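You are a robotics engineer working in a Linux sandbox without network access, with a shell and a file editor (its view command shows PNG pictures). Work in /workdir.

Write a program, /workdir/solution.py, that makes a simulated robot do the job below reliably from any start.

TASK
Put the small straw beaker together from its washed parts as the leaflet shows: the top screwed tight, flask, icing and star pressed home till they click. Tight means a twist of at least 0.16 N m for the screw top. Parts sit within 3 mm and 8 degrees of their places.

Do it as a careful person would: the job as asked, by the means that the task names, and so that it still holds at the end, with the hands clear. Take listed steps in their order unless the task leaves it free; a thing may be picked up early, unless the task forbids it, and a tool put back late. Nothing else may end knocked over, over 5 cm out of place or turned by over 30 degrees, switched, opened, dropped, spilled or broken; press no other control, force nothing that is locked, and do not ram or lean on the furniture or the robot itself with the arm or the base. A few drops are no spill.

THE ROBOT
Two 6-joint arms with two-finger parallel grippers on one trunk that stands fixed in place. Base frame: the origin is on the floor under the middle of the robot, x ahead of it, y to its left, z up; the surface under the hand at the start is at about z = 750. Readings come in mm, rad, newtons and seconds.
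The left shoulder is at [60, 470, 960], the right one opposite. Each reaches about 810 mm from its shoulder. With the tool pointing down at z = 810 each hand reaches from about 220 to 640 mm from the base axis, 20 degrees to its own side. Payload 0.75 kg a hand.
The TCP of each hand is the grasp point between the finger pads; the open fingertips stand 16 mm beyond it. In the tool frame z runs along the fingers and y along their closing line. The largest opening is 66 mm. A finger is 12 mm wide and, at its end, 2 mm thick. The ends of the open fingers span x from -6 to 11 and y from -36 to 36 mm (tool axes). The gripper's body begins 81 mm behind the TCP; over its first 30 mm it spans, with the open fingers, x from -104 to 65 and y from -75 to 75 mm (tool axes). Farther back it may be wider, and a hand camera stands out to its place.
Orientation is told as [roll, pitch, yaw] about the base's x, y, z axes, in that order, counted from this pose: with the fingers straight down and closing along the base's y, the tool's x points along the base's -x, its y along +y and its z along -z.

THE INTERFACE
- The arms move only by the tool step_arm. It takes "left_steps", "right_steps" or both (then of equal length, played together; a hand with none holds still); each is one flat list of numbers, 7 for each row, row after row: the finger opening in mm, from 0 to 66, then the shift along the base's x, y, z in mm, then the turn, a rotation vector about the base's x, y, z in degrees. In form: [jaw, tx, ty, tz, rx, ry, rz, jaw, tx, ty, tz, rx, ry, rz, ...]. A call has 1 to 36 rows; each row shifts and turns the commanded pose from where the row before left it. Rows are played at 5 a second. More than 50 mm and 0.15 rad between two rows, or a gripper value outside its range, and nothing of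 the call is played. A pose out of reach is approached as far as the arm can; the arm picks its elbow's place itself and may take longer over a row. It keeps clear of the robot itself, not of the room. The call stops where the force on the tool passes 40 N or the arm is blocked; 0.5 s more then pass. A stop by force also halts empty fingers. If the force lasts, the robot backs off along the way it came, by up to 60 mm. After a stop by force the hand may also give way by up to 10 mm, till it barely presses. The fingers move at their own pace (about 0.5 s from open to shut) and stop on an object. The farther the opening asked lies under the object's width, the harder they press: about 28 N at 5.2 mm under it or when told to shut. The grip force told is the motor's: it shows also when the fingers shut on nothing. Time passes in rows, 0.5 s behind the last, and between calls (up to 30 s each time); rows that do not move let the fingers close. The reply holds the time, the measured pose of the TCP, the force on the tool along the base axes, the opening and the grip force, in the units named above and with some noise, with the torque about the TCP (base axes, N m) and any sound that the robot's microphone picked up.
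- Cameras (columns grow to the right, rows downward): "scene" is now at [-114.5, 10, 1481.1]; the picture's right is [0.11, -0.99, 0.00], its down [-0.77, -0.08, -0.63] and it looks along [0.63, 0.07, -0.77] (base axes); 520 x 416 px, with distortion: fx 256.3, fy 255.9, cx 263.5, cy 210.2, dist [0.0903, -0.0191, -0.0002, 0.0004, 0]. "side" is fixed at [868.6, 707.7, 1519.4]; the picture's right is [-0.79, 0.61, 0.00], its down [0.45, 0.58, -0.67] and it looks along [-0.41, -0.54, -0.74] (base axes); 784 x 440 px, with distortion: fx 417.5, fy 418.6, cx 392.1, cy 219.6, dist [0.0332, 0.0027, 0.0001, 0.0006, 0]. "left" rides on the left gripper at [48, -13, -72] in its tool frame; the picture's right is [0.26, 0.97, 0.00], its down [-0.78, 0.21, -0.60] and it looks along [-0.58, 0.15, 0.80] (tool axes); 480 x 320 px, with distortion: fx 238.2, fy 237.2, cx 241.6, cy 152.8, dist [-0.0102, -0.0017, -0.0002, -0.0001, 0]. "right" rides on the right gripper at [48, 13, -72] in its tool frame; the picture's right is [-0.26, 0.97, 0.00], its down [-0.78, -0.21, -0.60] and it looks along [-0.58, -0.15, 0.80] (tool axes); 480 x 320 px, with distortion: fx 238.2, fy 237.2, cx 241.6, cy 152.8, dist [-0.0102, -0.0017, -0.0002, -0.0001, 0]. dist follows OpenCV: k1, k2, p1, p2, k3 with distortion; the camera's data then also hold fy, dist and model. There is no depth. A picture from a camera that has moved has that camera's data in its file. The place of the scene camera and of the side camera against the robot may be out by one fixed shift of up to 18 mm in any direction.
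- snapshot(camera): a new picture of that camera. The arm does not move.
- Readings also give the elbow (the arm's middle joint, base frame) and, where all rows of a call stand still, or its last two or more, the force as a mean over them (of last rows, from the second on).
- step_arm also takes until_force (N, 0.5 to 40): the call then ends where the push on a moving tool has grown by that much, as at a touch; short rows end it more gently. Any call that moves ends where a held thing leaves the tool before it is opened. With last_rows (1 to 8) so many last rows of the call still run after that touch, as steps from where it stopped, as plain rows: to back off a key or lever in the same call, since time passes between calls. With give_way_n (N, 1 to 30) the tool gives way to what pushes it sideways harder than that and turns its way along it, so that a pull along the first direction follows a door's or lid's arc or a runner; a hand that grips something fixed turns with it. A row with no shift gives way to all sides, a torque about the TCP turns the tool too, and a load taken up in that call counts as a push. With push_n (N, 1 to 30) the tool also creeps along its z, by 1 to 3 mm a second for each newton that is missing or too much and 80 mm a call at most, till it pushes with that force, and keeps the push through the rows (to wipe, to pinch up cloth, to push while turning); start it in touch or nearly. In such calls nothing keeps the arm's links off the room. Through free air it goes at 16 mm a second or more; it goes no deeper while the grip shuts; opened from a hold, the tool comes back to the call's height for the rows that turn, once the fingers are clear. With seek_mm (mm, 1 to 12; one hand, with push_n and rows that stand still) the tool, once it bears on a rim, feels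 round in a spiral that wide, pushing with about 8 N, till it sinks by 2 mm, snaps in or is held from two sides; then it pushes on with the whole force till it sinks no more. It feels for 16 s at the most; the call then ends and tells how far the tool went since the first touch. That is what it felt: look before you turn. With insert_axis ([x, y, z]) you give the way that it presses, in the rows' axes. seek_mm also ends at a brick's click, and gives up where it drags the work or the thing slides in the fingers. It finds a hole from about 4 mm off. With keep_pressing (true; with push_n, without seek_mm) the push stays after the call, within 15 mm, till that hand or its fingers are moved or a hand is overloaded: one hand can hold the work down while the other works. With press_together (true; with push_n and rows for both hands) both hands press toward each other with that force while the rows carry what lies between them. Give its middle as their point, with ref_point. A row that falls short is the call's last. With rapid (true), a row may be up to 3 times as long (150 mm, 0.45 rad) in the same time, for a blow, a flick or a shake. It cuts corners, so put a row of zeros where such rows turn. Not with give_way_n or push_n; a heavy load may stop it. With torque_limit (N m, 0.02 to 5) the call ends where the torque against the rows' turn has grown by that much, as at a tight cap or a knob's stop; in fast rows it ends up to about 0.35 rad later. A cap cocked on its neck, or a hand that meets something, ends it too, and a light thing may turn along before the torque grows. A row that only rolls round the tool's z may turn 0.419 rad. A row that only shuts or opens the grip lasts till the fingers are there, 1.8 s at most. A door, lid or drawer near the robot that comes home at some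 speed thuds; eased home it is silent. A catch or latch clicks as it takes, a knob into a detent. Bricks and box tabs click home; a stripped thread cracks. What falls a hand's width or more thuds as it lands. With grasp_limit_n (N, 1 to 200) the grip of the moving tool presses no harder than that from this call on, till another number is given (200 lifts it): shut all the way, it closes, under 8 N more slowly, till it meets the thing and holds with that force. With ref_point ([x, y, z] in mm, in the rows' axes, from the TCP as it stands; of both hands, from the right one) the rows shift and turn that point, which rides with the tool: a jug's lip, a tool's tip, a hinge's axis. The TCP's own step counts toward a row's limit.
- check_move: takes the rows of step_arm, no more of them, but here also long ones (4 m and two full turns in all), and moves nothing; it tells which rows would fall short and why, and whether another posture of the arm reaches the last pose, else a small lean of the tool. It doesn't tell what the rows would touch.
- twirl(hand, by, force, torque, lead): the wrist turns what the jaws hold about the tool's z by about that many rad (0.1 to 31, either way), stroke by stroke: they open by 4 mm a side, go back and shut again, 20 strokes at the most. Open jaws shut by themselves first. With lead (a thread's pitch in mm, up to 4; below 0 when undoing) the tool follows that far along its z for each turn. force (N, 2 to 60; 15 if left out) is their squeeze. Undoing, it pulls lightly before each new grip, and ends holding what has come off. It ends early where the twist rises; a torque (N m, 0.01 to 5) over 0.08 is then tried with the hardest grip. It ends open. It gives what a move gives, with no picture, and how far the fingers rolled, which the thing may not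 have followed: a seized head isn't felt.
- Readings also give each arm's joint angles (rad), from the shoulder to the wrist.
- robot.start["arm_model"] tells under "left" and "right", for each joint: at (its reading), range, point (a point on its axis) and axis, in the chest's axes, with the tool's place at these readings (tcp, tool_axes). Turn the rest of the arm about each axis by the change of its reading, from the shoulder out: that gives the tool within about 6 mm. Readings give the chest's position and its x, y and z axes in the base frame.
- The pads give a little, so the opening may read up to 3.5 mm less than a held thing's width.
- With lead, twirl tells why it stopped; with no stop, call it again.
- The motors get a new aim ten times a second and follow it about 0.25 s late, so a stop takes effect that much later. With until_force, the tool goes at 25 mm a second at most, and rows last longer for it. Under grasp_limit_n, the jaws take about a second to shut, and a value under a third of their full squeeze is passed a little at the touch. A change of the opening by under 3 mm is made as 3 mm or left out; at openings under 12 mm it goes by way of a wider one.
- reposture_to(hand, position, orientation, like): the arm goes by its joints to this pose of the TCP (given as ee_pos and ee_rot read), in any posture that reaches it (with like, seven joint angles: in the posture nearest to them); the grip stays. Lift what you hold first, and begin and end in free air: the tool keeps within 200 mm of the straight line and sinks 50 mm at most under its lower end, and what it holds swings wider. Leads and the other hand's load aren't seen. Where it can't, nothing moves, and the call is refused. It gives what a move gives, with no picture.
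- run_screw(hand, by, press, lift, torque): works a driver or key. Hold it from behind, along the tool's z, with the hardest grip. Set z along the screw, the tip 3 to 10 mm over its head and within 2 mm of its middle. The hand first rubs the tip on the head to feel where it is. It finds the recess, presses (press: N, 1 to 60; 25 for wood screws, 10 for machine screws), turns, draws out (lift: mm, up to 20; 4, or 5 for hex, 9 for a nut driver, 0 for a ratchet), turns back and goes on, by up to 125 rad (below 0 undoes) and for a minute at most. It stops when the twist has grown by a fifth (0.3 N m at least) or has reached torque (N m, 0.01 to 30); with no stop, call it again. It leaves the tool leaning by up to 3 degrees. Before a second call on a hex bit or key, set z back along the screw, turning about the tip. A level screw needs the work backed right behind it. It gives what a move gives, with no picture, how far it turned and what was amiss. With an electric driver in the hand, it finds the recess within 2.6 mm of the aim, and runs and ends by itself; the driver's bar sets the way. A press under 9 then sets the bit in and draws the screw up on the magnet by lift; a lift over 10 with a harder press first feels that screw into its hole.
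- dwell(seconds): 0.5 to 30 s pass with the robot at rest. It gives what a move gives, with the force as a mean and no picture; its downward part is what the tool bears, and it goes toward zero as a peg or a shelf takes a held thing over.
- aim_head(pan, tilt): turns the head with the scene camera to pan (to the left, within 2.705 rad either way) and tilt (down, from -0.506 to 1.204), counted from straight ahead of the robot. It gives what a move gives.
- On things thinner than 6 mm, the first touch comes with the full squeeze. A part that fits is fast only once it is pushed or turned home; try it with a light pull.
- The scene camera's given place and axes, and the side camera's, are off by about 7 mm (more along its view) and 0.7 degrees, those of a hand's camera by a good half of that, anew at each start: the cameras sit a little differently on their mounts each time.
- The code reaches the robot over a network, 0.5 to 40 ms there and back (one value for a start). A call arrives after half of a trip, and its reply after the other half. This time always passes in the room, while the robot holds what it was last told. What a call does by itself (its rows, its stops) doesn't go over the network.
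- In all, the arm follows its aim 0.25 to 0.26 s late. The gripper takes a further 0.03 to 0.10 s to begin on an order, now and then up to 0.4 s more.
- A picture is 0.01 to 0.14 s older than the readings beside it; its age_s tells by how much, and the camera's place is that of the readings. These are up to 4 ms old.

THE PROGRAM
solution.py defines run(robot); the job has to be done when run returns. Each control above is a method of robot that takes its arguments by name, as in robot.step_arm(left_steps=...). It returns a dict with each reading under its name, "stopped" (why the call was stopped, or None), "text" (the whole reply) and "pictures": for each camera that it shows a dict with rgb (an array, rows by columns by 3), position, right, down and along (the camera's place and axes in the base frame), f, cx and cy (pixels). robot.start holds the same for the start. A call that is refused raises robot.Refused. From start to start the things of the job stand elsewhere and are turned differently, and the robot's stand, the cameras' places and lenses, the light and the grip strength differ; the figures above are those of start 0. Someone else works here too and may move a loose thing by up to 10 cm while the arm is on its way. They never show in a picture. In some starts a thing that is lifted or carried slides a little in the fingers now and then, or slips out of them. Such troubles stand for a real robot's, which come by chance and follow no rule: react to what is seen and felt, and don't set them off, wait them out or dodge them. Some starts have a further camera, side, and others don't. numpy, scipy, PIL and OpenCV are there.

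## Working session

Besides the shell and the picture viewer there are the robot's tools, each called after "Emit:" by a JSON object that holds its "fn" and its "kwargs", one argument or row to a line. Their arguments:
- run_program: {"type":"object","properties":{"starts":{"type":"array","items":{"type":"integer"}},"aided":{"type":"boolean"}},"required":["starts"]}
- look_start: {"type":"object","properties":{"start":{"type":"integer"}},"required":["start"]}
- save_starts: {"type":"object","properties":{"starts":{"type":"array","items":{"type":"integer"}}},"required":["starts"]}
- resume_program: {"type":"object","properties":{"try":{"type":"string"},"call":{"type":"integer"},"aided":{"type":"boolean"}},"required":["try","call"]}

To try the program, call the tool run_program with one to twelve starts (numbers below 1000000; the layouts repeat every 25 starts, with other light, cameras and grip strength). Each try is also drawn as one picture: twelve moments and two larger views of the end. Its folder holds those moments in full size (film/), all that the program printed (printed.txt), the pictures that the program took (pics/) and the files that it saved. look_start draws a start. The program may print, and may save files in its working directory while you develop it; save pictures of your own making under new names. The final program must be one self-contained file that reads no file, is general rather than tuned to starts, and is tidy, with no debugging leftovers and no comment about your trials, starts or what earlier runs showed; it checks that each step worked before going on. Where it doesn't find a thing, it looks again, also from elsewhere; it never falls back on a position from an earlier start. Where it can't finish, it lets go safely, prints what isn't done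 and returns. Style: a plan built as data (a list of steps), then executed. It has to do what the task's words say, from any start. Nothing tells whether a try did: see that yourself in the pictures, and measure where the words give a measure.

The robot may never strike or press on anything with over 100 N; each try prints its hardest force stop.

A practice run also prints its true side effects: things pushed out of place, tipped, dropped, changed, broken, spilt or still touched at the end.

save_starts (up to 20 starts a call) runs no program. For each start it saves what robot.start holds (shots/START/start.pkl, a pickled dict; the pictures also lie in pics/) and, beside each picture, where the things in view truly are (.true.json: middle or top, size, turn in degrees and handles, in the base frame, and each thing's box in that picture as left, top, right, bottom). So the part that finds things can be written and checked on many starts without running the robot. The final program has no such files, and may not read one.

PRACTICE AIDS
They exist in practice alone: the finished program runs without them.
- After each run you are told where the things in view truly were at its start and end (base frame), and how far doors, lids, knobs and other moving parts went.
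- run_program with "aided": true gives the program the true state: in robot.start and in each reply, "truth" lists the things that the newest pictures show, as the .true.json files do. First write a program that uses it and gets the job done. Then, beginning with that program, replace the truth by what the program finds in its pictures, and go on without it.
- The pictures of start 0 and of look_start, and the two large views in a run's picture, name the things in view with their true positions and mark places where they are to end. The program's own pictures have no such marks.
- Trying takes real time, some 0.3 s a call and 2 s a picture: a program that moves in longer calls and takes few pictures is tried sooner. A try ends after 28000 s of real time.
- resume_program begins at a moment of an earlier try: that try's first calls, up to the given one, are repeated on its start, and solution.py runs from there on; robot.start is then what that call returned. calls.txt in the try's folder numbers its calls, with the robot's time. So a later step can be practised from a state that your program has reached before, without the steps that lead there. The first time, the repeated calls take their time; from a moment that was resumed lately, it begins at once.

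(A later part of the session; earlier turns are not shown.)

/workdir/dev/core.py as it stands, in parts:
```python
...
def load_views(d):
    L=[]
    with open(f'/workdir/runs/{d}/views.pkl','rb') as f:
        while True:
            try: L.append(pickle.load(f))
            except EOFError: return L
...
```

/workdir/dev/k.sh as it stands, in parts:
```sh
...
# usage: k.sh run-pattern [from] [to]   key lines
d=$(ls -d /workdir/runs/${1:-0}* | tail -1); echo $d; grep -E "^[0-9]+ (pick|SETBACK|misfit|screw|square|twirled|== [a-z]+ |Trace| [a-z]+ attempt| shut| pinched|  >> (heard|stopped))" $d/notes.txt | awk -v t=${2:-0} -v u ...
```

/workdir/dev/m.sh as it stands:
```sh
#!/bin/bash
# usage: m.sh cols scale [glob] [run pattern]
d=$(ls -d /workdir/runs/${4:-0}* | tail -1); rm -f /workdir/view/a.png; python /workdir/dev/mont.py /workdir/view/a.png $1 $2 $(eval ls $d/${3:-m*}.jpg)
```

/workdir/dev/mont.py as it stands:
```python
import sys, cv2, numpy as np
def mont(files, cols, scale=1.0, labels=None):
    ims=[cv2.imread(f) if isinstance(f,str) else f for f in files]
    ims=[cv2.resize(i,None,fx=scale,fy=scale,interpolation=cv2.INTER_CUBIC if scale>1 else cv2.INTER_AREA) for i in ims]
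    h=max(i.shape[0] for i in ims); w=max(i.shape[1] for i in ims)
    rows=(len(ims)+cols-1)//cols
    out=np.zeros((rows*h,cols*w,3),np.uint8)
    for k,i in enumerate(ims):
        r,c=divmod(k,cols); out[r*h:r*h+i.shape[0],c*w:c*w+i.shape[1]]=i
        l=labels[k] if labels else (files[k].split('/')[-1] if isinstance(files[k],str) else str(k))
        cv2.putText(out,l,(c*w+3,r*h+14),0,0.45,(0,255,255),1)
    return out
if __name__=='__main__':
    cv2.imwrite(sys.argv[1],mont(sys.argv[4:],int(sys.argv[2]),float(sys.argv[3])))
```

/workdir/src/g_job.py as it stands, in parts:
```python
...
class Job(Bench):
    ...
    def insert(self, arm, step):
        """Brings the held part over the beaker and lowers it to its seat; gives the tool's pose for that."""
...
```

```bash
cd /workdir; grep -vE "guess |landmark|glide ahead|  parts " runs/041_start123/notes.txt | sed 's/np.float64//g; s/array//g; s/  */ /g' | cut -c1-150 | head -150
```

```text
0 pick sieve left cost 0.8 direct True lean 10 open 65 tool z [ 0.18 -0.01 -0.98] q [ 2. 26. 93. -0. 51. -1.]
327 m001 0.76 sieve at [543.2 455.6 749.6] tilt 0.2 d [ 0.2 0.7 -0.2] [-0. 0.1 -3.3] sq -0.00 true-est [-3.1 -1.5 0.9] tilt 0
336 shut 39.1 force 10.0 at ((-2.8270901997036013), ([ 3.52399586, -0.44311875, 0.39596724]))
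340 m002 0.73 sieve at [540.2 455.6 789.9] tilt 0.8 d [ 0.1 -0. -0.3] [ 0.2 -0.1 0.5] sq 0.00 true-est [-2.4 -2.7 -0.4] tilt 1
371 m005 0.80 sieve at [300.6 -6.8 900.8] tilt 0.7 d [ 0.9 -0.5 -0.7] [0.6 0.4 1. ] sq 0.00 true-est [-0. -1.7 0.7] tilt 1
371 m005 0.71 boot at [301.9 -8.2 750.3] tilt 0.3 d [ 0.3 -0. 0.3] [-0.1 -0.3 -0. ] sq -0.00 true-est [-0.8 -1.8 -0.9] tilt 0
371 m005 0.92 collar at [301.5 -8.5 864.8] tilt 0.3 d [ 0.2 -0.5 0.1] [ 0. -0. -0.1] sq -0.00 true-est [-0.6 -1.5 -1.6] tilt 0
377 sieve attempt 0: 91.6 of 95.2 left; [ 0.3 -0.8 0. ]
398 met at 7.4 push 11.3 free 0.6
398 truth collar [302.0, -11.0, 837.0] 0° [804.0, 870.0]; sieve [302.0, -11.0, 851.0] 1° [800.0, 902.0]
398 hop attempt 0: 7.4
414 met at 7.9 push 12.6 free 8.2
414 truth collar [303.0, -12.0, 837.0] 1° [803.0, 872.0]; sieve [303.0, -13.0, 852.0] 1° [801.0, 903.0]
414 hop attempt 1: 7.9
433 met at 7.7 push 13.5 free 7.2
433 truth collar [302.0, -10.0, 837.0] 1° [803.0, 872.0]; sieve [303.0, -11.0, 852.0] 1° [800.0, 903.0]
433 hop attempt 2: 7.7
450 met at 8.1 push 11.3 free 5.9
450 truth collar [302.0, -11.0, 837.0] 1° [803.0, 872.0]; sieve [303.0, -12.0, 852.0] 2° [800.0, 903.0]
450 hop attempt 3: 8.1
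466 met at 7.8 push 6.0 free 0.6
466 truth collar [302.0, -9.0, 837.0] 0° [803.0, 871.0]; sieve [301.0, -9.0, 852.0] 3° [800.0, 903.0]
466 hop attempt 4: 7.8
478 met at 7.7 push 7.7 free 3.9
478 truth collar [301.0, -10.0, 837.0] 0° [804.0, 870.0]; sieve [300.0, -10.0, 852.0] 2° [800.0, 903.0]
478 hop attempt 5: 7.7
489 truth collar [298.0, -4.0, 838.0] 2° [803.0, 873.0]; sieve [301.0, -9.0, 933.0] 3° [881.0, 985.0]
489 == up0
507 met at 9.4 push 7.4 free 1.6
507 truth collar [300.0, -7.0, 838.0] 3° [802.0, 874.0]; sieve [301.0, -8.0, 853.0] 3° [801.0, 905.0]
507 hop attempt 0: 9.4
519 met at 8.9 push 12.4 free 6.6
519 truth collar [301.0, -7.0, 838.0] 2° [802.0, 874.0]; sieve [302.0, -9.0, 853.0] 3° [800.0, 905.0]
519 hop attempt 1: 8.9
529 met at 8.8 push 9.0 free 5.1
529 truth collar [299.0, -7.0, 838.0] 1° [803.0, 872.0]; sieve [300.0, -7.0, 852.0] 4° [800.0, 905.0]
529 hop attempt 2: 8.8
543 met at 9.1 push 13.2 free 7.6
543 truth collar [301.0, -10.0, 838.0] 3° [802.0, 874.0]; sieve [302.0, -12.0, 853.0] 4° [800.0, 905.0]
543 hop attempt 3: 9.1
557 met at 8.6 push 11.0 free 3.1
557 truth collar [301.0, -8.0, 838.0] 1° [803.0, 872.0]; sieve [301.0, -8.0, 852.0] 4° [799.0, 905.0]
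557 hop attempt 4: 8.6
570 met at 8.6 push 11.6 free 7.5
570 truth collar [301.0, -10.0, 838.0] 2° [803.0, 873.0]; sieve [301.0, -12.0, 852.0] 3° [800.0, 905.0]
570 hop attempt 5: 8.6
583 truth collar [297.0, -1.0, 837.0] 0° [804.0, 870.0]; sieve [300.0, -5.0, 936.0] 7° [882.0, 990.0]
583 == up1
603 met at 9.5 push 7.4 free 1.0
603 truth collar [299.0, -6.0, 838.0] 3° [803.0, 874.0]; sieve [299.0, -6.0, 853.0] 6° [800.0, 907.0]
603 hop attempt 0: 9.5
616 met at 9.7 push 10.9 free 7.2
616 truth collar [301.0, -9.0, 839.0] 4° [802.0, 875.0]; sieve [301.0, -9.0, 854.0] 6° [800.0, 907.0]
616 hop attempt 1: 9.7
628 met at 9.2 push 10.1 free 6.3
628 truth collar [300.0, -7.0, 838.0] 2° [803.0, 873.0]; sieve [299.0, -6.0, 853.0] 6° [800.0, 907.0]
628 hop attempt 2: 9.2
649 met at 9.7 push 15.5 free 8.9
649 truth collar [302.0, -14.0, 839.0] 5° [803.0, 875.0]; sieve [302.0, -15.0, 854.0] 5° [801.0, 907.0]
649 hop attempt 3: 9.7
666 met at 8.7 push 11.5 free 6.7
666 truth collar [301.0, -10.0, 838.0] 2° [803.0, 873.0]; sieve [302.0, -11.0, 853.0] 3° [800.0, 905.0]
666 hop attempt 4: 8.7
688 met at 8.5 push 13.1 free 7.8
688 truth collar [299.0, -7.0, 837.0] 1° [803.0, 871.0]; sieve [301.0, -6.0, 851.0] 4° [799.0, 903.0]
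688 hop attempt 5: 8.5
700 truth collar [303.0, 2.0, 839.0] 4° [802.0, 877.0]; sieve [301.0, -7.0, 932.0] 5° [879.0, 984.0]
700 == up2
705 met at 71.7 push 5.4 free 0.6
705 truth collar [305.0, 0.0, 839.0] 4° [802.0, 876.0]; sieve [302.0, -5.0, 915.0] 4° [863.0, 967.0]
705 hop attempt 0: 71.7
715 met at 69.8 push 12.3 free 6.5
715 truth collar [302.0, -5.0, 839.0] 5° [801.0, 877.0]; sieve [302.0, -8.0, 914.0] 1° [862.0, 965.0]
715 hop attempt 1: 69.8
757 met at 8.6 push 7.3 free 1.6
757 truth collar [302.0, -15.0, 839.0] 3° [803.0, 875.0]; sieve [302.0, -15.0, 854.0] 6° [800.0, 908.0]
757 hop attempt 2: 8.6
776 met at 7.2 push 15.4 free 7.8
776 truth collar [305.0, -17.0, 837.0] 0° [804.0, 870.0]; sieve [305.0, -20.0, 852.0] 5° [799.0, 905.0]
776 hop attempt 3: 7.2
813 met at 7.1 push 13.1 free 7.6
813 truth collar [304.0, -13.0, 837.0] 0° [803.0, 870.0]; sieve [305.0, -16.0, 852.0] 5° [799.0, 905.0]
813 hop attempt 4: 7.1
837 met at 6.9 push 13.9 free 8.1
837 truth collar [302.0, -13.0, 837.0] 0° [803.0, 870.0]; sieve [303.0, -15.0, 852.0] 5° [799.0, 905.0]
837 hop attempt 5: 6.9
850 truth collar [305.0, -18.0, 837.0] 0° [804.0, 871.0]; sieve [302.0, -13.0, 934.0] 4° [881.0, 986.0]
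850 == up3
869 met at 7.5 push 5.1 free 1.0
869 truth collar [304.0, -16.0, 837.0] 0° [803.0, 871.0]; sieve [304.0, -17.0, 852.0] 5° [800.0, 905.0]
869 hop attempt 0: 7.5
892 met at 7.0 push 12.8 free 7.3
892 truth collar [305.0, -15.0, 837.0] 0° [804.0, 870.0]; sieve [305.0, -16.0, 852.0] 5° [799.0, 905.0]
892 hop attempt 1: 7.0
917 met at 7.0 push 12.3 free 7.3
917 truth collar [303.0, -15.0, 837.0] 0° [803.0, 871.0]; sieve [303.0, -16.0, 852.0] 4° [799.0, 905.0]
917 hop attempt 2: 7.0
937 met at 7.5 push 12.2 free 7.8
937 truth collar [303.0, -15.0, 837.0] 1° [803.0, 871.0]; sieve [304.0, -17.0, 852.0] 3° [800.0, 905.0]
937 hop attempt 3: 7.5
954 met at 7.4 push 8.0 free 3.5
954 truth collar [302.0, -13.0, 837.0] 0° [804.0, 870.0]; sieve [303.0, -14.0, 852.0] 3° [800.0, 905.0]
954 hop attempt 4: 7.4
970 met at 7.3 push 10.9 free 7.2
970 truth collar [302.0, -13.0, 837.0] 0° [804.0, 870.0]; sieve [303.0, -14.0, 852.0] 4° [800.0, 905.0]
970 hop attempt 5: 7.3
983 truth collar [303.0, -14.0, 837.0] 0° [804.0, 870.0]; sieve [303.0, -12.0, 933.0] 1° [882.0, 985.0]
983 == up4
1003 met at 7.3 push 6.5 free 1.2
1003 truth collar [302.0, -13.0, 837.0] 0° [803.0, 871.0]; sieve [302.0, -12.0, 852.0] 2° [800.0, 904.0]
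1003 hop attempt 0: 7.3
1022 met at 7.6 push 6.1 free -0.2
1022 truth collar [303.0, -13.0, 837.0] 0° [804.0, 870.0]; sieve [303.0, -14.0, 852.0] 2° [800.0, 904.0]
1022 hop attempt 1: 7.6
1041 met at 6.7 push 12.1 free 6.8
1041 truth collar [302.0, -13.0, 837.0] 0° [803.0, 870.0]; sieve [302.0, -14.0, 852.0] 4° [799.0, 904.0]
1041 hop attempt 2: 6.7
1058 met at 7.7 push 10.8 free 6.4
1058 truth collar [303.0, -16.0, 838.0] 2° [803.0, 872.0]; sieve [303.0, -17.0, 853.0] 2° [801.0, 904.0]
1058 hop attempt 3: 7.7
1077 met at 6.9 push 8.6 free -0.3
1077 truth collar [303.0, -12.0, 837.0] 0° [804.0, 870.0]; sieve [303.0, -12.0, 852.0] 2° [800.0, 904.0]
1077 hop attempt 4: 6.9
1094 met at 6.8 push 11.7 free 7.1
1094 truth collar [302.0, -14.0, 837.0] 0° [804.0, 870.0]; sieve [302.0, -14.0, 852.0] 3° [800.0, 904.0]
1094 hop attempt 5: 6.8
1101 truth collar [303.0, -13.0, 837.0] 1° [803.0, 871.0]; sieve [303.0, -11.0, 869.0] 3° [817.0, 921.0]
1101 == release
1107 m049 0.84 sieve at [301. -11.8 793.3] tilt 0.4 d [-0.2 -0.7 -2.4] [-0.7 -0.3 -0. ] sq 0.00 true-est [-0.2 -0.4 1.2] tilt 0
1107 m049 0.89 boot at [301.8 -12. 750.4] tilt 0.1 d [-0. -3.9 0.4] [0.1 0.1 0. ] sq 0.00 true-est [ 0.2 -0.9 -1.1] tilt 0
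1107 m049 0.91 collar at [302.5 -12.4 865. ] tilt 0.1 d [ 0.6 -0.2 0.1] [-0.1 -0. 9.3] sq -0.00 true-est [-0.5 -1.6 -1.7] tilt 0
1107 misfit sieve [-0.9 1. 0.5 0. ] support 0.84
1107 == seal call 1367 cpu 15 real 3213
1107 pick seal right cost 2.0 direct True lean 30 open 17.5 tool z [ 0.35 0.34 -0.87] q [46. 45. 78. -2. 27. 7.]
1115 m050 0.92 seal at [501.3 -53.3 772.3] tilt 0.1 d [ 0.3 0.7 -0. ] [-0.1 -0.8 -0.9] sq -0.00 true-est [-1.3 1.3 -0.7] tilt 0
1128 met at 2.4 push 7.4 free 2.0
1132 pinched 2.3 at ((-7.822468434149187), ([-1.69429614, -3.39342037, 0. ]))
1138 m051 0.95 seal at [503.7 -48.9 813.5] tilt 10.8 d [-0.2 -0.4 0.6] [ 0.4 0.1 -0.1] sq -0.00 true-est [-3.1 0.5 -0.9] tilt 11
1159 m054 0.75 seal at [300.5 -13.7 909.5] tilt 1.2 d [ 0.8 0.8 -1.6] [-1.4 0. 0.3] sq 0.00 true-est [ 0.5 -0.3 -0.9] tilt 2
1159 m054 0.80 boot at [302.1 -14.2 751.1] tilt 0.2 d [ 0.3 -2.2 1.1] [ 0.2 -0.1 0. ] sq 0.00 true-est [-0.1 1.3 -1.8] tilt 0
1159 m054 0.56 sieve at [301.7 -13.7 794.6] tilt 0.2 d [-0.4 0.7 -0.3] [-0.1 -0. 0.2] sq -0.00 true-est [-0.5 1.8 -0.1] tilt 0
1167 seal attempt 0: 0.1 of 0.9 left; [ 0.4 -0.3 0. ]
1173 m056 0.02 seal at [302.6 -15. 895.7] tilt 1.3 d [-0.2 1.1 3.9] [ 0.4 0.8 -0. ] sq 0.00 true-est [ 9.4 -23. 39.9] tilt 4
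1173 m056 0.50 boot at [303.4 -17.4 750.6] tilt 0.1 d [ 1.3 -3.2 0.6] [-0.1 0.1 0. ] sq -0.00 true-est [-0.4 1.4 3.8] tilt 8
1173 m056 0.18 sieve at [303.6 -17.2 794.5] tilt 0.1 d [0.2 0.2 0.1] [-0. 0. -0.1] sq -0.00 true-est [ 6.3 -14.9 44. ] tilt 7
1173 misfit seal [3.6 2.3 1.2 0. ] support 0.02
1185 m058 0.00 seal at [301.8 -13.9 891.5] tilt 0.3 d [-0.4 -0.6 0.6] [-0. -0.3 -0.2] sq 0.00 true-est [ 145.2 -132.1 -117.9] tilt 93
1185 m058 0.37 boot at [301.6 -13. 749.8] tilt 0.6 d [-0.4 1.1 -0.2] [0.4 0.4 0. ] sq 0.00 true-est [ 46.3 -53.9 20.6] tilt 95
1185 m058 0.00 sieve at [301.9 -13.4 793.5] tilt 0.6 d [ 0. -0.1 -0. ] [0. 0. 0.] sq -0.00 true-est [ 106.7 -102.2 -66. ] tilt 92
1185 m058 0.00 seal at [301.7 -13.2 899.2] tilt 1.0 d [-0.7 0.1 0.2] [ 0.7 -0.2 -0.1] sq -0.00 true-est [ 145.3 -132.7 -125.6] tilt 93
```

View /workdir/runs/041_start123/film.png

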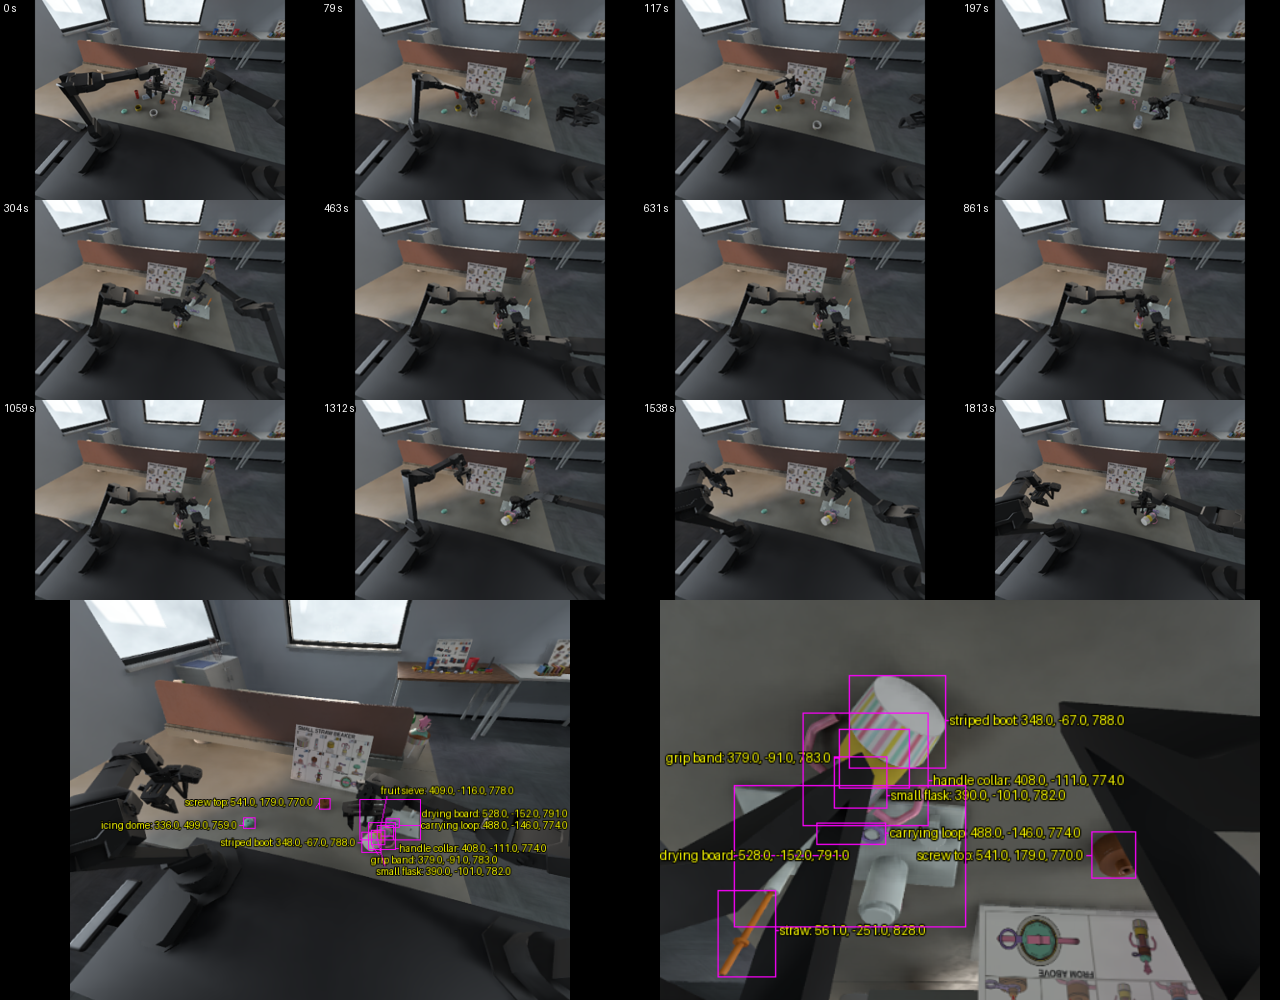

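```bash
cd /workdir && awk '$1>=1115 && $1<=1174' runs/041_start123/notes.txt | grep -vE "guess |landmark" | sed 's/np.float64//g; s/array//g; s/  */ /g' | cut -c1-170; python - <<'E'
import sys; sys.path.insert(0,'dev')
from core import *
L=load_views('041_start123')
for k in range(49,57): o=L[k][2]; print(k+1,L[k][0],o['t'],o['right_width'],o['right_gripper_force'])
E
dev/m.sh 3 0.6 'm0{51,54,56}*' 041_start123
```

```text
1115 m050 0.92 seal at [501.3 -53.3 772.3] tilt 0.1 d [ 0.3 0.7 -0. ] [-0.1 -0.8 -0.9] sq -0.00 true-est [-1.3 1.3 -0.7] tilt 0
1115 glide ahead 54.2 off [16.3 17.6 0. ] twist 1.0 push 1.3
1116 glide ahead 52.2 off [4.1 6.4 0. ] twist 0.0 push 0.9
1117 glide ahead 32.6 off [2.3 4.4 0. ] twist 0.8 push 1.7
1118 glide ahead 12.6 off [0.1 0.9 0. ] twist 0.0 push 0.3
1119 glide ahead 5.2 off [-0.4 0.2 0. ] twist 0.0 push 0.5
1119 glide ahead 3.2 off [-1.5 -1.5 0. ] twist 0.0 push 0.3
1120 glide ahead 1.5 off [ 0. -1.1 0. ] twist 0.0 push -0.9
1121 glide ahead 0.1 off [0.5 0.1 0. ] twist 0.0 push -1.0
1121 glide ahead 8.8 off [0.5 0.1 0. ] twist 0.0 push -1.0
1122 glide ahead 8.6 off [ 0.6 -0.1 0. ] twist 0.0 push 1.9
1122 glide ahead 6.8 off [-0.1 -0.6 0. ] twist 0.0 push 0.5
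1123 glide ahead 4.0 off [ 0.7 -0.1 0. ] twist 0.0 push 1.8
1124 glide ahead 2.4 off [1.2 0.5 0. ] twist 0.0 push 2.9
1124 glide ahead 2.6 off [-0.2 -1. 0. ] twist 0.0 push 4.8
1125 glide ahead 2.5 off [-1.5 -2.2 0. ] twist 0.0 push 3.2
1126 glide ahead 2.5 off [-1.8 -2.4 0. ] twist 0.7 push 4.1
1127 glide ahead 2.4 off [-2. -2.5 0. ] twist 0.7 push 5.3
1128 met at 2.4 push 7.4 free 2.0
1132 pinched 2.3 at ((-7.822468434149187), ([-1.69429614, -3.39342037, 0. ]))
1132 glide ahead 14.0 off [0. 0. 0.] twist 0.0 push -4.9
1133 glide ahead 10.8 off [0.4 0.8 0. ] twist 0.0 push -0.2
1134 glide ahead 8.9 off [1.4 1.8 0. ] twist 1.0 push 0.6
1134 glide ahead 2.2 off [1.3 2.6 0. ] twist 1.2 push 1.7
1135 glide ahead 1.0 off [0.2 1.1 0. ] twist 0.0 push 1.6
1136 glide ahead 0.7 off [0.1 1. 0. ] twist 0.0 push 1.6
1137 glide ahead -1.8 off [-0.3 0.7 0. ] twist 0.8 push 0.8
1138 m051 0.95 seal at [503.7 -48.9 813.5] tilt 10.8 d [-0.2 -0.4 0.6] [ 0.4 0.1 -0.1] sq -0.00 true-est [-3.1 0.5 -0.9] tilt 11
1147 glide ahead 20.6 off [-3.2 1.9 0. ] twist 0.8 push 1.2
1148 glide ahead 6.1 off [-0.2 -0.1 0. ] twist 0.0 push 0.5
1148 glide ahead 3.9 off [-0.1 0.3 0. ] twist 0.0 push 0.7
1149 glide ahead 0.5 off [-0.1 0.3 0. ] twist 0.0 push 0.7
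1159 m054 0.75 seal at [300.5 -13.7 909.5] tilt 1.2 d [ 0.8 0.8 -1.6] [-1.4 0. 0.3] sq 0.00 true-est [ 0.5 -0.3 -0.9] tilt 2
1159 m054 0.80 boot at [302.1 -14.2 751.1] tilt 0.2 d [ 0.3 -2.2 1.1] [ 0.2 -0.1 0. ] sq 0.00 true-est [-0.1 1.3 -1.8] tilt 0
1159 m054 0.56 sieve at [301.7 -13.7 794.6] tilt 0.2 d [-0.4 0.7 -0.3] [-0.1 -0. 0.2] sq -0.00 true-est [-0.5 1.8 -0.1] tilt 0
1159 parts flask 0.57 [-0.2 0.4 0. ] band 0.84 [-0.2 -0.8 0.2] collar 0.85 [ 0.5 -0. 0.3] sieve 0.56 [-0.4 0.7 -0.3]
1159 glide ahead 10.9 off [ 0.9 -0.2 0. ] twist 1.2 push 1.1
1161 glide ahead 5.9 off [ 0.3 -0.9 0. ] twist 0.0 push 1.7
1162 glide ahead 2.8 off [-0.4 -0.3 0. ] twist 0.0 push 1.5
1163 glide ahead 1.1 off [-1.4 -0.6 0. ] twist 0.0 push 0.8
1163 glide ahead -0.5 off [-0.3 0.3 0. ] twist 0.0 push -1.2
1163 glide ahead 3.4 off [-0.3 0.3 0. ] twist 0.0 push -1.2
1164 glide ahead 2.7 off [ 0.1 -0. 0. ] twist 0.0 push 0.0
1165 glide ahead 1.4 off [0.4 0.1 0. ] twist 0.0 push 1.8
1166 glide ahead 1.0 off [ 0.4 -0. 0. ] twist 0.0 push 2.3
1166 glide ahead 0.9 off [ 0.5 -0.2 0. ] twist 0.0 push 3.1
1167 glide ahead 0.1 off [ 0.4 -0.3 0. ] twist 0.0 push 3.3
1167 seal attempt 0: 0.1 of 0.9 left; [ 0.4 -0.3 0. ]
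1168 glide ahead 22.0 off [ 0. -0. -0.] twist 0.0 push -3.9
1169 glide ahead 15.7 off [-1.2 0.8 0.7] twist 0.0 push 2.5
1170 glide ahead 9.6 off [0.6 0.9 0.2] twist 0.0 push 1.9
1171 glide ahead 2.6 off [-0.5 0.1 0.2] twist 0.0 push 2.2
1171 glide ahead 1.1 off [ 0.1 -0.3 -0.1] twist 0.0 push 1.9
1172 glide ahead -0.2 off [ 0.2 -0.4 -0.2] twist 0.0 push 2.5
1173 m056 0.02 seal at [302.6 -15. 895.7] tilt 1.3 d [-0.2 1.1 3.9] [ 0.4 0.8 -0. ] sq 0.00 true-est [ 9.4 -23. 39.9] tilt 4
1173 m056 0.50 boot at [303.4 -17.4 750.6] tilt 0.1 d [ 1.3 -3.2 0.6] [-0.1 0.1 0. ] sq -0.00 true-est [-0.4 1.4 3.8] tilt 8
1173 m056 0.18 sieve at [303.6 -17.2 794.5] tilt 0.1 d [0.2 0.2 0.1] [-0. 0. -0.1] sq -0.00 true-est [ 6.3 -14.9 44. ] tilt 7
1173 parts flask 0.24 [-0.1 0. 0. ] band 0.39 [ 0.4 -0.3 0. ] collar 0.09 [-0.2 -0.2 -0.1] sieve 0.18 [0.2 0.2 0.1]
1173 misfit seal [3.6 2.3 1.2 0. ] support 0.02
50 right 1114.8 66.1 0.1
51 right 1138.1 1.9 26.9
52 left 1153.6 1.9 27.2
53 left 1159.4 1.9 27.2
54 right 1159.4 1.9 27.2
55 right 1173.3 8.0 0.0
56 left 1173.3 8.0 0.0
57 right 1179.7 65.7 0.0
```

View /workdir/view/a.png

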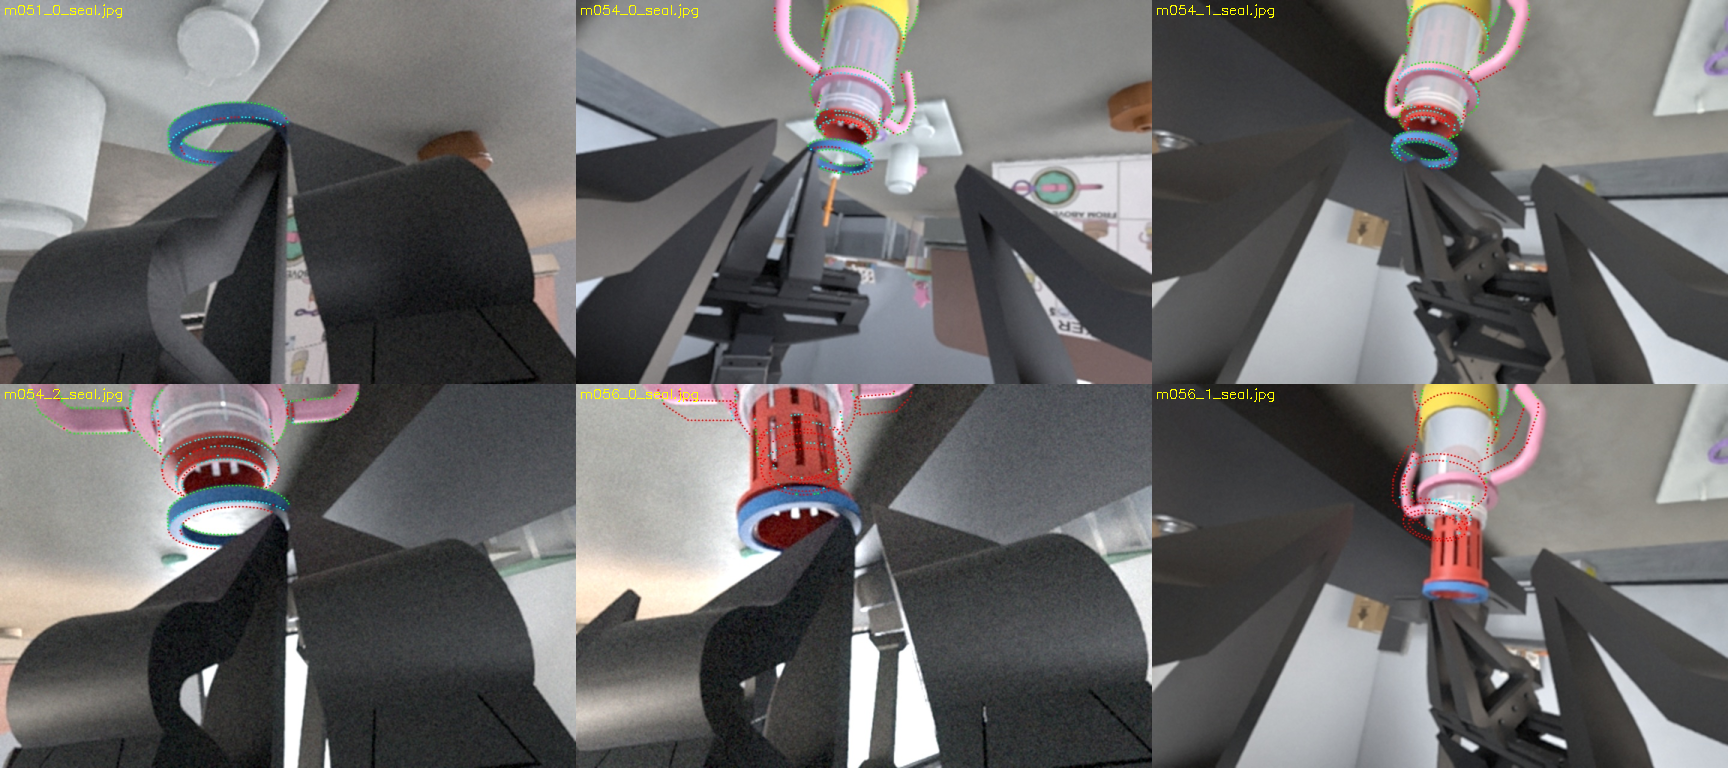

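```bash
cd /workdir && for d in runs/0[1-4]*; do if [ -f $d/solution.py ] && grep -q "pick seal" $d/notes.txt 2>/dev/null; then echo "== $d $(grep -A1 'Part("seal"' $d/solution.py | grep -o 'grips=.*' | cut -c1-110)"; grep -E "pinched|seal attempt|misfit seal|SETBACK seal| seal at .*tilt" $d/notes.txt | sed 's/np.float64//g; s/array//g; s/  */ /g' | cut -c1-135 | head -8; fi; done 2>/dev/null | head -120
```

```text
== runs/017_start0 grips=[Grip(2.4, 41, 2, 20, jaw=39)], soft=True),
432 m025 0.95 seal at [522.6 -28.8 772.2] tilt 0.5 d [ 0.4 -0.2 0.4] [ 0.3 -0.4 0.4] sq -0.00 true-est [ 0.5 -1.1 -0.6] tilt 0
== runs/019_start0 grips=[Grip(2.4, 41, 2, 10)], soft=True),
391 m017 0.93 seal at [522.4 -28.6 772.1] tilt 0.4 d [ 0.3 -0. 0.3] [ 0.2 -0.3 -0.2] sq 0.00 true-est [ 0.6 -1.4 -0.5] tilt 0
== runs/022_start0 grips=[Grip(2.4, 41, 4, 6)], soft=True),
389 m001 0.93 seal at [522.4 -28.9 772.1] tilt 0.5 d [ 0.3 -0.3 0.3] [ 0.4 -0.2 -1.4] sq -0.00 true-est [ 0.6 -1.1 -0.5] tilt 0
== runs/025_start0 grips=[Grip(8.2, 3.5, 0, 200, closing=20, leans=(30,), corner=4.1)]),
392 m001 0.93 seal at [522.7 -28.6 772.1] tilt 0.5 d [0.6 0. 0.3] [ 0.4 -0.2 -1.6] sq 0.00 true-est [ 0.3 -1.4 -0.5] tilt 0
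410 pinched 2.5 at ((-7.7473302631285605), ([ 0.78717617, -4.69682945, 0. ]))
415 m002 0.09 seal at [521.3 -30.6 808.3] tilt 4.9 d [ 1.6 -1.7 0.5] [0.1 4.5 0.1] sq -0.00 true-est [-1.4 4.4 1.3] tilt 23
== runs/026_start0 grips=[Grip(8.2, 3.5, 0, 200, closing=20, leans=(30,), corner=4.1)]),
391 m001 0.94 seal at [522.7 -28.6 772.2] tilt 0.1 d [ 0.6 -0. 0.5] [ 0.1 -0.1 -1.6] sq -0.00 true-est [ 0.3 -1.4 -0.6] tilt 0
406 pinched 2.0 at ((-2.6730052535568802), ([-2.95641958, -2.12071526, 0. ]))
410 m002 0.97 seal at [523.1 -27.6 814. ] tilt 4.6 d [ 0. 0. -0.] [-0.1 -0.1 -0. ] sq -0.00 true-est [ 2.7 -1.4 -1.4] tilt 5
430 m005 0.91 seal at [298.1 50.2 907.1] tilt 1.2 d [ 0.4 -0.3 0.6] [-0.4 -0.1 0.1] sq -0.00 true-est [ 2.9 -1.2 0.5] tilt 2
456 seal attempt 0: -0.4 of 3.4 left; [-0.1 -2.4 0. ]
464 m008 0.07 seal at [304.8 59.5 890.2] tilt 1.7 d [5.9 5.6 0.1] [ 0. -0.3 -0.3] sq -0.00 true-est [ -3.8 -26.4 48.4] tilt 4
== runs/027_start0 grips=[Grip(8.2, 3.5, 0, 200, closing=20, leans=(30,), corner=4.1)]),
391 m001 0.92 seal at [522.7 -28.6 771.9] tilt 0.4 d [0.6 0.1 0.2] [ 0.3 -0.3 -1.6] sq -0.00 true-est [ 0.3 -1.4 -0.3] tilt 0
405 pinched 2.0 at ((-2.4974566183331035), ([-2.64758792, -0.82414395, 0. ]))
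410 m002 0.94 seal at [520.9 -28.1 813. ] tilt 4.3 d [-0. -0. 0.] [-0.2 -0.1 -0.1] sq -0.00 true-est [ 1.9 -1.9 -0.4] tilt 5
429 m005 0.94 seal at [298.4 51.3 911.1] tilt 1.4 d [ 0.6 0.2 -0.2] [-0.5 0.2 0.8] sq -0.00 true-est [ 2.5 -1.3 0.5] tilt 2
436 seal attempt 0: 0.4 of 0.9 left; [-0.1 -0.1 0. ]
442 m008 0.85 seal at [299.5 50.6 890.5] tilt 0.5 d [ 0.7 -1.2 -0.4] [-0.2 -0.8 1.1] sq -0.00 true-est [ 1.5 -0.6 1.1] tilt 0
== runs/028_start0 grips=[Grip(8.2, 3.5, 0, 200, closing=20, leans=(30,), corner=4.1)]),
392 m001 0.93 seal at [522.7 -28.7 772.2] tilt 0.2 d [ 0.5 -0.1 0.5] [ 0.2 -0.1 -0.8] sq 0.00 true-est [ 0.3 -1.3 -0.6] tilt 0
413 pinched 2.0 at ((-2.5652472383285385), ([-3.82535119, -1.60061834, 0. ]))
418 m002 0.95 seal at [522.5 -30.6 812.4] tilt 2.4 d [-0.1 -0.1 0.2] [ 0.3 -0. 0.3] sq -0.00 true-est [ 2.4 -1.4 -0.8] tilt 3
438 m005 0.94 seal at [297.5 51.6 910.8] tilt 0.9 d [ 0.6 0.1 -0. ] [-0.4 0.1 0.5] sq -0.00 true-est [ 3.5 -1.6 -0.2] tilt 2
448 seal attempt 0: -0.9 of 0.9 left; [-0.6 -0.2 0. ]
454 m008 0.81 seal at [299.1 51. 889.8] tilt 0.3 d [-0.4 -0.8 0.3] [-0. -0.1 -0.1] sq -0.00 true-est [ 1.9 -1. 1.8] tilt 0
454 misfit seal [-0.5 2.1 0.3]
497 m013 0.59 seal at [298. 50.7 890.7] tilt 0.3 d [-1.1 -0.3 0.9] [-0.1 0. 0.1] sq -0.00 true-est [ 3. -0.7 0.9] tilt 0
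== runs/038_start101 grips=[Grip(8.2, 3.5, 0, 200, closing=20, leans=(30,), corner=4.1)]),
447 m059 0.00 seal at [517.4 33.3 771.8] tilt 1.0 d [0. 0. 0.] [0. 0. 0.] sq 0.00 true-est [ 0.6 -0.3 -0.2] tilt 0
462 pinched 2.5 at ((-6.70728952203217), ([ 0.04902974, -0.37520839, 0. ]))
467 m060 0.93 seal at [520.1 33.4 815.1] tilt 1.0 d [-0.1 -0. 0.2] [-0.1 -0.1 -0.4] sq -0.00 true-est [ 0.8 0.6 -0.5] tilt 1
483 m063 0.93 seal at [306.1 -1. 908.5] tilt 0.7 d [ 0.4 0.2 -0.9] [0. 0.4 0.1] sq -0.00 true-est [ 2.9 -1. 0.1] tilt 1
507 seal attempt 0: 0.5 of 0.9 left; [-0.4 -0.1 0. ]
514 m066 0.89 seal at [305.5 -3. 890.1] tilt 0.6 d [-0.8 0.6 -0.7] [-0.3 -0.1 -0.2] sq -0.00 true-est [ 1.5 -1.1 1.5] tilt 0
514 misfit seal [0. 1. 0.3 0. ]
552 m071 0.80 seal at [305.5 -2.4 892.2] tilt 0.5 d [-0.2 -0.1 0.1] [-0. -0. -0.1] sq -0.00 true-est [ 1.5 -1.6 -0.6] tilt 0
== runs/040_start102 grips=[Grip(8.2, 3.5, 0, 200, closing=20, leans=(30,), corner=4.1)]),
831 m101 0.90 seal at [471.4 23.8 773.5] tilt 1.3 d [-0.3 0.7 0.8] [-1.3 -0.5 1.8] sq -0.00 true-est [-7.4 -2.8 -1.9] tilt 0
847 SETBACK seal: the left arm was stopped: stopped in row 1 (left hand): the force on the tool passed its limit at 40 N (the readings 
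856 m102 0.85 seal at [472.8 19.8 773.8] tilt 0.5 d [ 1.4 -4. 0.3] [ 0.7 0.2 -0.9] sq -0.00 true-est [-7.9 -2.8 -2.2] tilt 0
870 pinched 2.0 at ((-3.7889718299069273), ([0.31985356, 0.76711302, 0. ]))
875 m103 0.97 seal at [473.2 20.6 813.7] tilt 3.5 d [ 0.1 0. -0.2] [-0.5 0.1 -0.3] sq -0.00 true-est [-6.1 -3.5 -3.1] tilt 4
889 m106 0.86 seal at [292.4 -53.3 910.8] tilt 0.9 d [ 0.1 -0. -0.1] [ 0.4 0.1 -0.8] sq -0.00 true-est [-6.4 -2.7 -2.2] tilt 1
895 seal attempt 0: -0.1 of 0.9 left; [0. 0.1 0. ]
902 m109 0.90 seal at [294.7 -54.3 892.2] tilt 0.6 d [0. 0.8 0.1] [-0.2 -1.3 -0.3] sq -0.00 true-est [-6.6 -1.7 -0.6] tilt 0
== runs/040_start103 grips=[Grip(8.2, 3.5, 0, 200, closing=20, leans=(30,), corner=4.1)]),
592 m064 0.92 seal at [504.2 -79.3 773.2] tilt 0.5 d [0.2 0.5 0.5] [ 0.5 -0.8 0.5] sq -0.00 true-est [-3.2 0.3 -1.6] tilt 0
612 pinched 2.2 at ((-7.135558608423253), ([-0.97393966, -0.52118932, 0. ]))
617 m065 0.95 seal at [503.5 -78.1 812. ] tilt 3.8 d [-0.1 -0.2 0.4] [-0.1 0.3 -0.7] sq -0.00 true-est [-4.6 -0. -0.4] tilt 4
638 m068 0.93 seal at [300.3 37.9 910.2] tilt 1.3 d [ 0.4 0.9 -1.6] [-0.8 -0.2 0.6] sq 0.00 true-est [-2.3 1.1 -1.6] tilt 1
655 seal attempt 0: 1.3 of 0.9 left; [-0.3 -2.1 0. ]
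662 m071 0.86 seal at [302.4 34.4 893. ] tilt 0.5 d [-0. -3.8 -1.7] [-0.7 -0.4 1. ] sq -0.00 true-est [-1.4 0.6 -1.4] tilt 0
662 misfit seal [-0.6 0.8 0.2 0. ] support 0.86
708 m076 0.58 seal at [302.7 37. 893.7] tilt 0.2 d [ 0.1 -1. 0.1] [ 0. 0. -0.4] sq -0.00 true-est [-1.7 -2. -2.1] tilt 0
== runs/040_start105 grips=[Grip(8.2, 3.5, 0, 200, closing=20, leans=(30,), corner=4.1)]),
905 m103 0.94 seal at [517.4 -5.7 772. ] tilt 0.2 d [-0.8 -0.2 -0.1] [ 0.1 -0.9 0.1] sq 0.00 true-est [-4.4 1.7 -0.4] tilt 0
932 pinched 0.0 at ((-11.020138749065609), ([-3.00551143, -3.0865242 , 0. ]))
932 SETBACK seal: the fingers missed
943 m104 0.17 seal at [511.4 -1.9 771.9] tilt 0.3 d [-6. 3.8 -0. ] [ 0.1 0.2 -0.4] sq -0.00 true-est [-14.4 9.9 -3.3] tilt 33
955 m107 0.93 seal at [503.5 3.8 769.9] tilt 33.3 d [ 0.6 -1.5 1.5] [-0.6 -0.4 -4.2] sq 0.00 true-est [-5.7 3.2 -0.9] tilt 33
970 pinched 3.2 at ((-5.033168727909583), ([-0.6568213 , 0.55710911, 0. ]))
976 m108 0.95 seal at [504.1 3.6 831.1] tilt 32.2 d [ 0.1 0.1 -0.4] [0.1 0.1 0.4] sq -0.00 true-est [-4.3 -0.6 -2.1] tilt 32
993 m111 0.85 seal at [318.7 1.7 908.5] tilt 0.6 d [ 0.1 -0. 0.3] [-0.1 0.4 -0. ] sq -0.00 true-est [-2.7 -0.7 -1.9] tilt 1
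== runs/041_start123 grips=[Grip(8.2, 3.5, 0, 200, closing=20, leans=(30,), corner=4.1)]),
1115 m050 0.92 seal at [501.3 -53.3 772.3] tilt 0.1 d [ 0.3 0.7 -0. ] [-0.1 -0.8 -0.9] sq -0.00 true-est [-1.3 1.3 -0.7] tilt 0
1132 pinched 2.3 at ((-7.822468434149187), ([-1.69429614, -3.39342037, 0. ]))
1138 m051 0.95 seal at [503.7 -48.9 813.5] tilt 10.8 d [-0.2 -0.4 0.6] [ 0.4 0.1 -0.1] sq -0.00 true-est [-3.1 0.5 -0.9] tilt 11
1159 m054 0.75 seal at [300.5 -13.7 909.5] tilt 1.2 d [ 0.8 0.8 -1.6] [-1.4 0. 0.3] sq 0.00 true-est [ 0.5 -0.3 -0.9] tilt 2
1167 seal attempt 0: 0.1 of 0.9 left; [ 0.4 -0.3 0. ]
1173 m056 0.02 seal at [302.6 -15. 895.7] tilt 1.3 d [-0.2 1.1 3.9] [ 0.4 0.8 -0. ] sq 0.00 true-est [ 9.4 -23. 39.9] tilt 4
1173 misfit seal [3.6 2.3 1.2 0. ] support 0.02
1185 m058 0.00 seal at [301.8 -13.9 891.5] tilt 0.3 d [-0.4 -0.6 0.6] [-0. -0.3 -0.2] sq 0.00 true-est [ 145.2 -132.1 -117.9] tilt 93
```

```bash
cd /workdir && for r in 017 018_start0 019 020 021 022 023 024; do d=$(ls -d runs/$r* | head -1); echo "== $d"; awk '/pick seal/{f=1} f' $d/notes.txt 2>/dev/null| grep -vE "glide ahead|guess" | sed 's/np.float64//g; s/array//g; s/  */ /g' | cut -c1-190 | head -14; done; tail -25 runs/020_start0/solution.py; tail -22 runs/021_start0/solution.py
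```

```text
== runs/017_start0
422 pick seal right cost 2.1 open 65 tool z [ 0.42 0.28 -0.87] q [ 47. 52. 66. -15. 33. 23.]
432 m025 0.95 seal at [522.6 -28.8 772.2] tilt 0.5 d [ 0.4 -0.2 0.4] [ 0.3 -0.4 0.4] sq -0.00 true-est [ 0.5 -1.1 -0.6] tilt 0
448 shut 40.1 force 4.5 at ((0.18596434289817407), ([-0.46339218, 0.43683808, -0.05356439]), ([-0.00726866, 0.00781562, -0.00233731]))
451 >> stopped in row 1 (right hand): the held thing left the tool; the commanded pose is now the measured one
451 Traceback (most recent call last):
 File "solution.py", line 1382, in run
 save_state(job,step.part); job.carry_out(step)
 ~~~~~~~~~~~~~^^^^^^
 File "solution.py", line 1260, in carry_out
 arm = self.pick(step.part, *self.places(step)).arm
 ~~~~~~~~~^^^^^^^^^^^^^^^^^^^^^^^^^^^^^^^
 File "solution.py", line 1186, in pick
 arm.glide(shifted(arm.pose, lift * Z), Z, pad, within=4, pace=10, feel=15)
 ~~~~~~~~~^^^^^^^^^^^^^^^^^^^^^^^^^^^^^^^^^^^^^^^^^^^^^^^^^^^^^^^^^^^^^^^^^
== runs/018_start0
== runs/019_start0
380 pick seal right cost 2.1 open 65 tool z [ 0.42 0.28 -0.87] q [ 47. 52. 66. -15. 33. 23.]
391 m017 0.93 seal at [522.4 -28.6 772.1] tilt 0.4 d [ 0.3 -0. 0.3] [ 0.2 -0.3 -0.2] sq 0.00 true-est [ 0.6 -1.4 -0.5] tilt 0
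403 shut 40.0 force 8.0 at ((-1.2288282804804496), ([ 0.13439657, -0.1697381 , 0.00649186]))
406 >> stopped in row 1 (right hand): the held thing left the tool; the commanded pose is now the measured one
406 Traceback (most recent call last):
 File "solution.py", line 1457, in run
 save_state(job,step.part); job.carry_out(step)
 ~~~~~~~~~~~~~^^^^^^
 File "solution.py", line 1290, in carry_out
 arm = self.pick(step.part, *self.places(step)).arm
 ~~~~~~~~~^^^^^^^^^^^^^^^^^^^^^^^^^^^^^^^
 File "solution.py", line 1216, in pick
 arm.glide(shifted(arm.pose, lift * Z), Z, grip.pad, within=4, pace=10, feel=15)
 ~~~~~~~~~^^^^^^^^^^^^^^^^^^^^^^^^^^^^^^^^^^^^^^^^^^^^^^^^^^^^^^^^^^^^^^^^^^^^^^
== runs/020_start0
== runs/021_start0
== runs/022_start0
0 pick seal right cost 2.1 open 65 tool z [ 0.42 0.28 -0.87] q [ 47. 52. 66. -15. 33. 23.]
389 m001 0.93 seal at [522.4 -28.9 772.1] tilt 0.5 d [ 0.3 -0.3 0.3] [ 0.4 -0.2 -1.4] sq -0.00 true-est [ 0.6 -1.1 -0.5] tilt 0
405 shut 40.1 force 3.7 at ((0.4000419018099211), ([0.11348814, 1.21064184, 0.28285659]))
406 ease ((0.41324629654877754), ([ 1.57653378, -0.00319291, 0. ])) w 40.3
407 ease ((-0.39285342506559573), ([ 1.07145593, -0.40485065, 0. ])) w 40.1
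408 ease ((-3.035640406400489), ([ 0.13495974, -1.12765981, 0. ])) w 38.3
409 ease ((-3.278238595829862), ([ 0.42271996, -1.16159798, 0. ])) w 39.4
410 ease ((-3.07821430443812), ([ 0.70044059, -0.81995161, 0. ])) w 40.0
411 ease ((-2.8943641377099993), ([ 0.42749781, -0.13139692, 0. ])) w 40.0
412 ease ((-3.176635888028727), ([0.00424612, 0.10520233, 0. ])) w 40.0
413 ease ((-7.356490771029939), ([-1.28721515, -0.13726598, 0. ])) w 39.2
414 ease ((-7.123289848548893), ([-1.20911747, 0.76491628, 0. ])) w 39.8
414 ease ((-6.931099032341422), ([-0.13085035, 0.98384677, 0. ])) w 39.8
415 ease ((-8.20137876529941), ([-0.35180935, 1.4374265 , 0. ])) w 38.2
== runs/023_start0
== runs/024_start0
STOP=8
RESUME='/workdir/runs/019_start0/state_seal.pkl'

def run(robot):
    try:
        if RESUME: job=load_job(robot,RESUME)
        else: job=Job(robot); job.survey()
        for step in PLAN[len(job.built):STOP]:
            save_state(job,step.part); job.carry_out(step)
        save_state(job,'end')
    except Exception:
        note(traceback.format_exc()); print(traceback.format_exc()[-400:])

def run(robot):
  try:
    job=load_job(robot,RESUME); arm=job.arms[1]
    def st(tag):
        peek(job,'right',tag); t=DBG['truth']['seal']; note(f"{tag} w {arm.posture.width} F {job.rig.reading['right_gripper_force']} f {arm.force} tip {apply(arm.pose,[3.4,0,17.8]).round(1)} truth {t['centre']} {t['tilt']} {t['foot_top_z']}")
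    body=job.things['seal']; PARTS['seal'].grips=[Grip(2.4,41,4,15)]
    move=best_grasp([arm],body,PARTS['seal'].grips,job.clouds('seal')); tool=body.pose@inverse(move.hold.pose); note(f"{tool[:3,2]}")
    job.travel(arm,arm.solve(backed_off(tool,60))); seen=job.things['seal']=body.anew(LOOSE); job.measure([job.rig.view('right')],[seen])
    tool=steadied(seen,body.pose)@inverse(move.hold.pose); job.close_on(arm,tool,move); st('shut')
    for k in range(5):
        arm.nudge(move.hold.grip.pad,2.5*Z); st(f'up{k}')
  except Exception: note(traceback.format_exc()); st('end')
        for step in PLAN[len(job.built):STOP]:
            save_state(job,step.part); job.carry_out(step)
        save_state(job,'end')
    except Exception:
        note(traceback.format_exc()); print(traceback.format_exc()[-400:])

def run(robot):
  try:
    job=load_job(robot,RESUME); arm=job.arms[1]
    def st(tag):
        peek(job,'right',tag); t=DBG['truth']['seal']; note(f"{tag} w {arm.posture.width} F {job.rig.reading['right_gripper_force']} f {arm.force} tip {apply(arm.pose,[3.4,0,17.8]).round(1)} truth {t['centre']} {t['tilt']} {t['foot_top_z']}")
    body=job.things['seal']; PARTS['seal'].grips=[Grip(2.4,41,4,6)]
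    move=best_grasp([arm],body,PARTS['seal'].grips,job.clouds('seal')); tool=body.pose@inverse(move.hold.pose); note(f"{tool[:3,2]}")
    job.travel(arm,arm.solve(backed_off(tool,60))); seen=job.things['seal']=body.anew(LOOSE); job.measure([job.rig.view('right')],[seen])
    tool=steadied(seen,body.pose)@inverse(move.hold.pose); job.close_on(arm,tool,move); st('shut')
    for k in range(5):
        try: arm.nudge(move.hold.grip.pad,12*Z)
        except Setback: pass
        st(f'up{k}')
    job.rig.call('dwell',seconds=10); st('wait')
    arm.set_jaw(0,15); st('15N'); arm.set_jaw(0,28); st('28N')
  except Exception: note(traceback.format_exc()); st('end')
```

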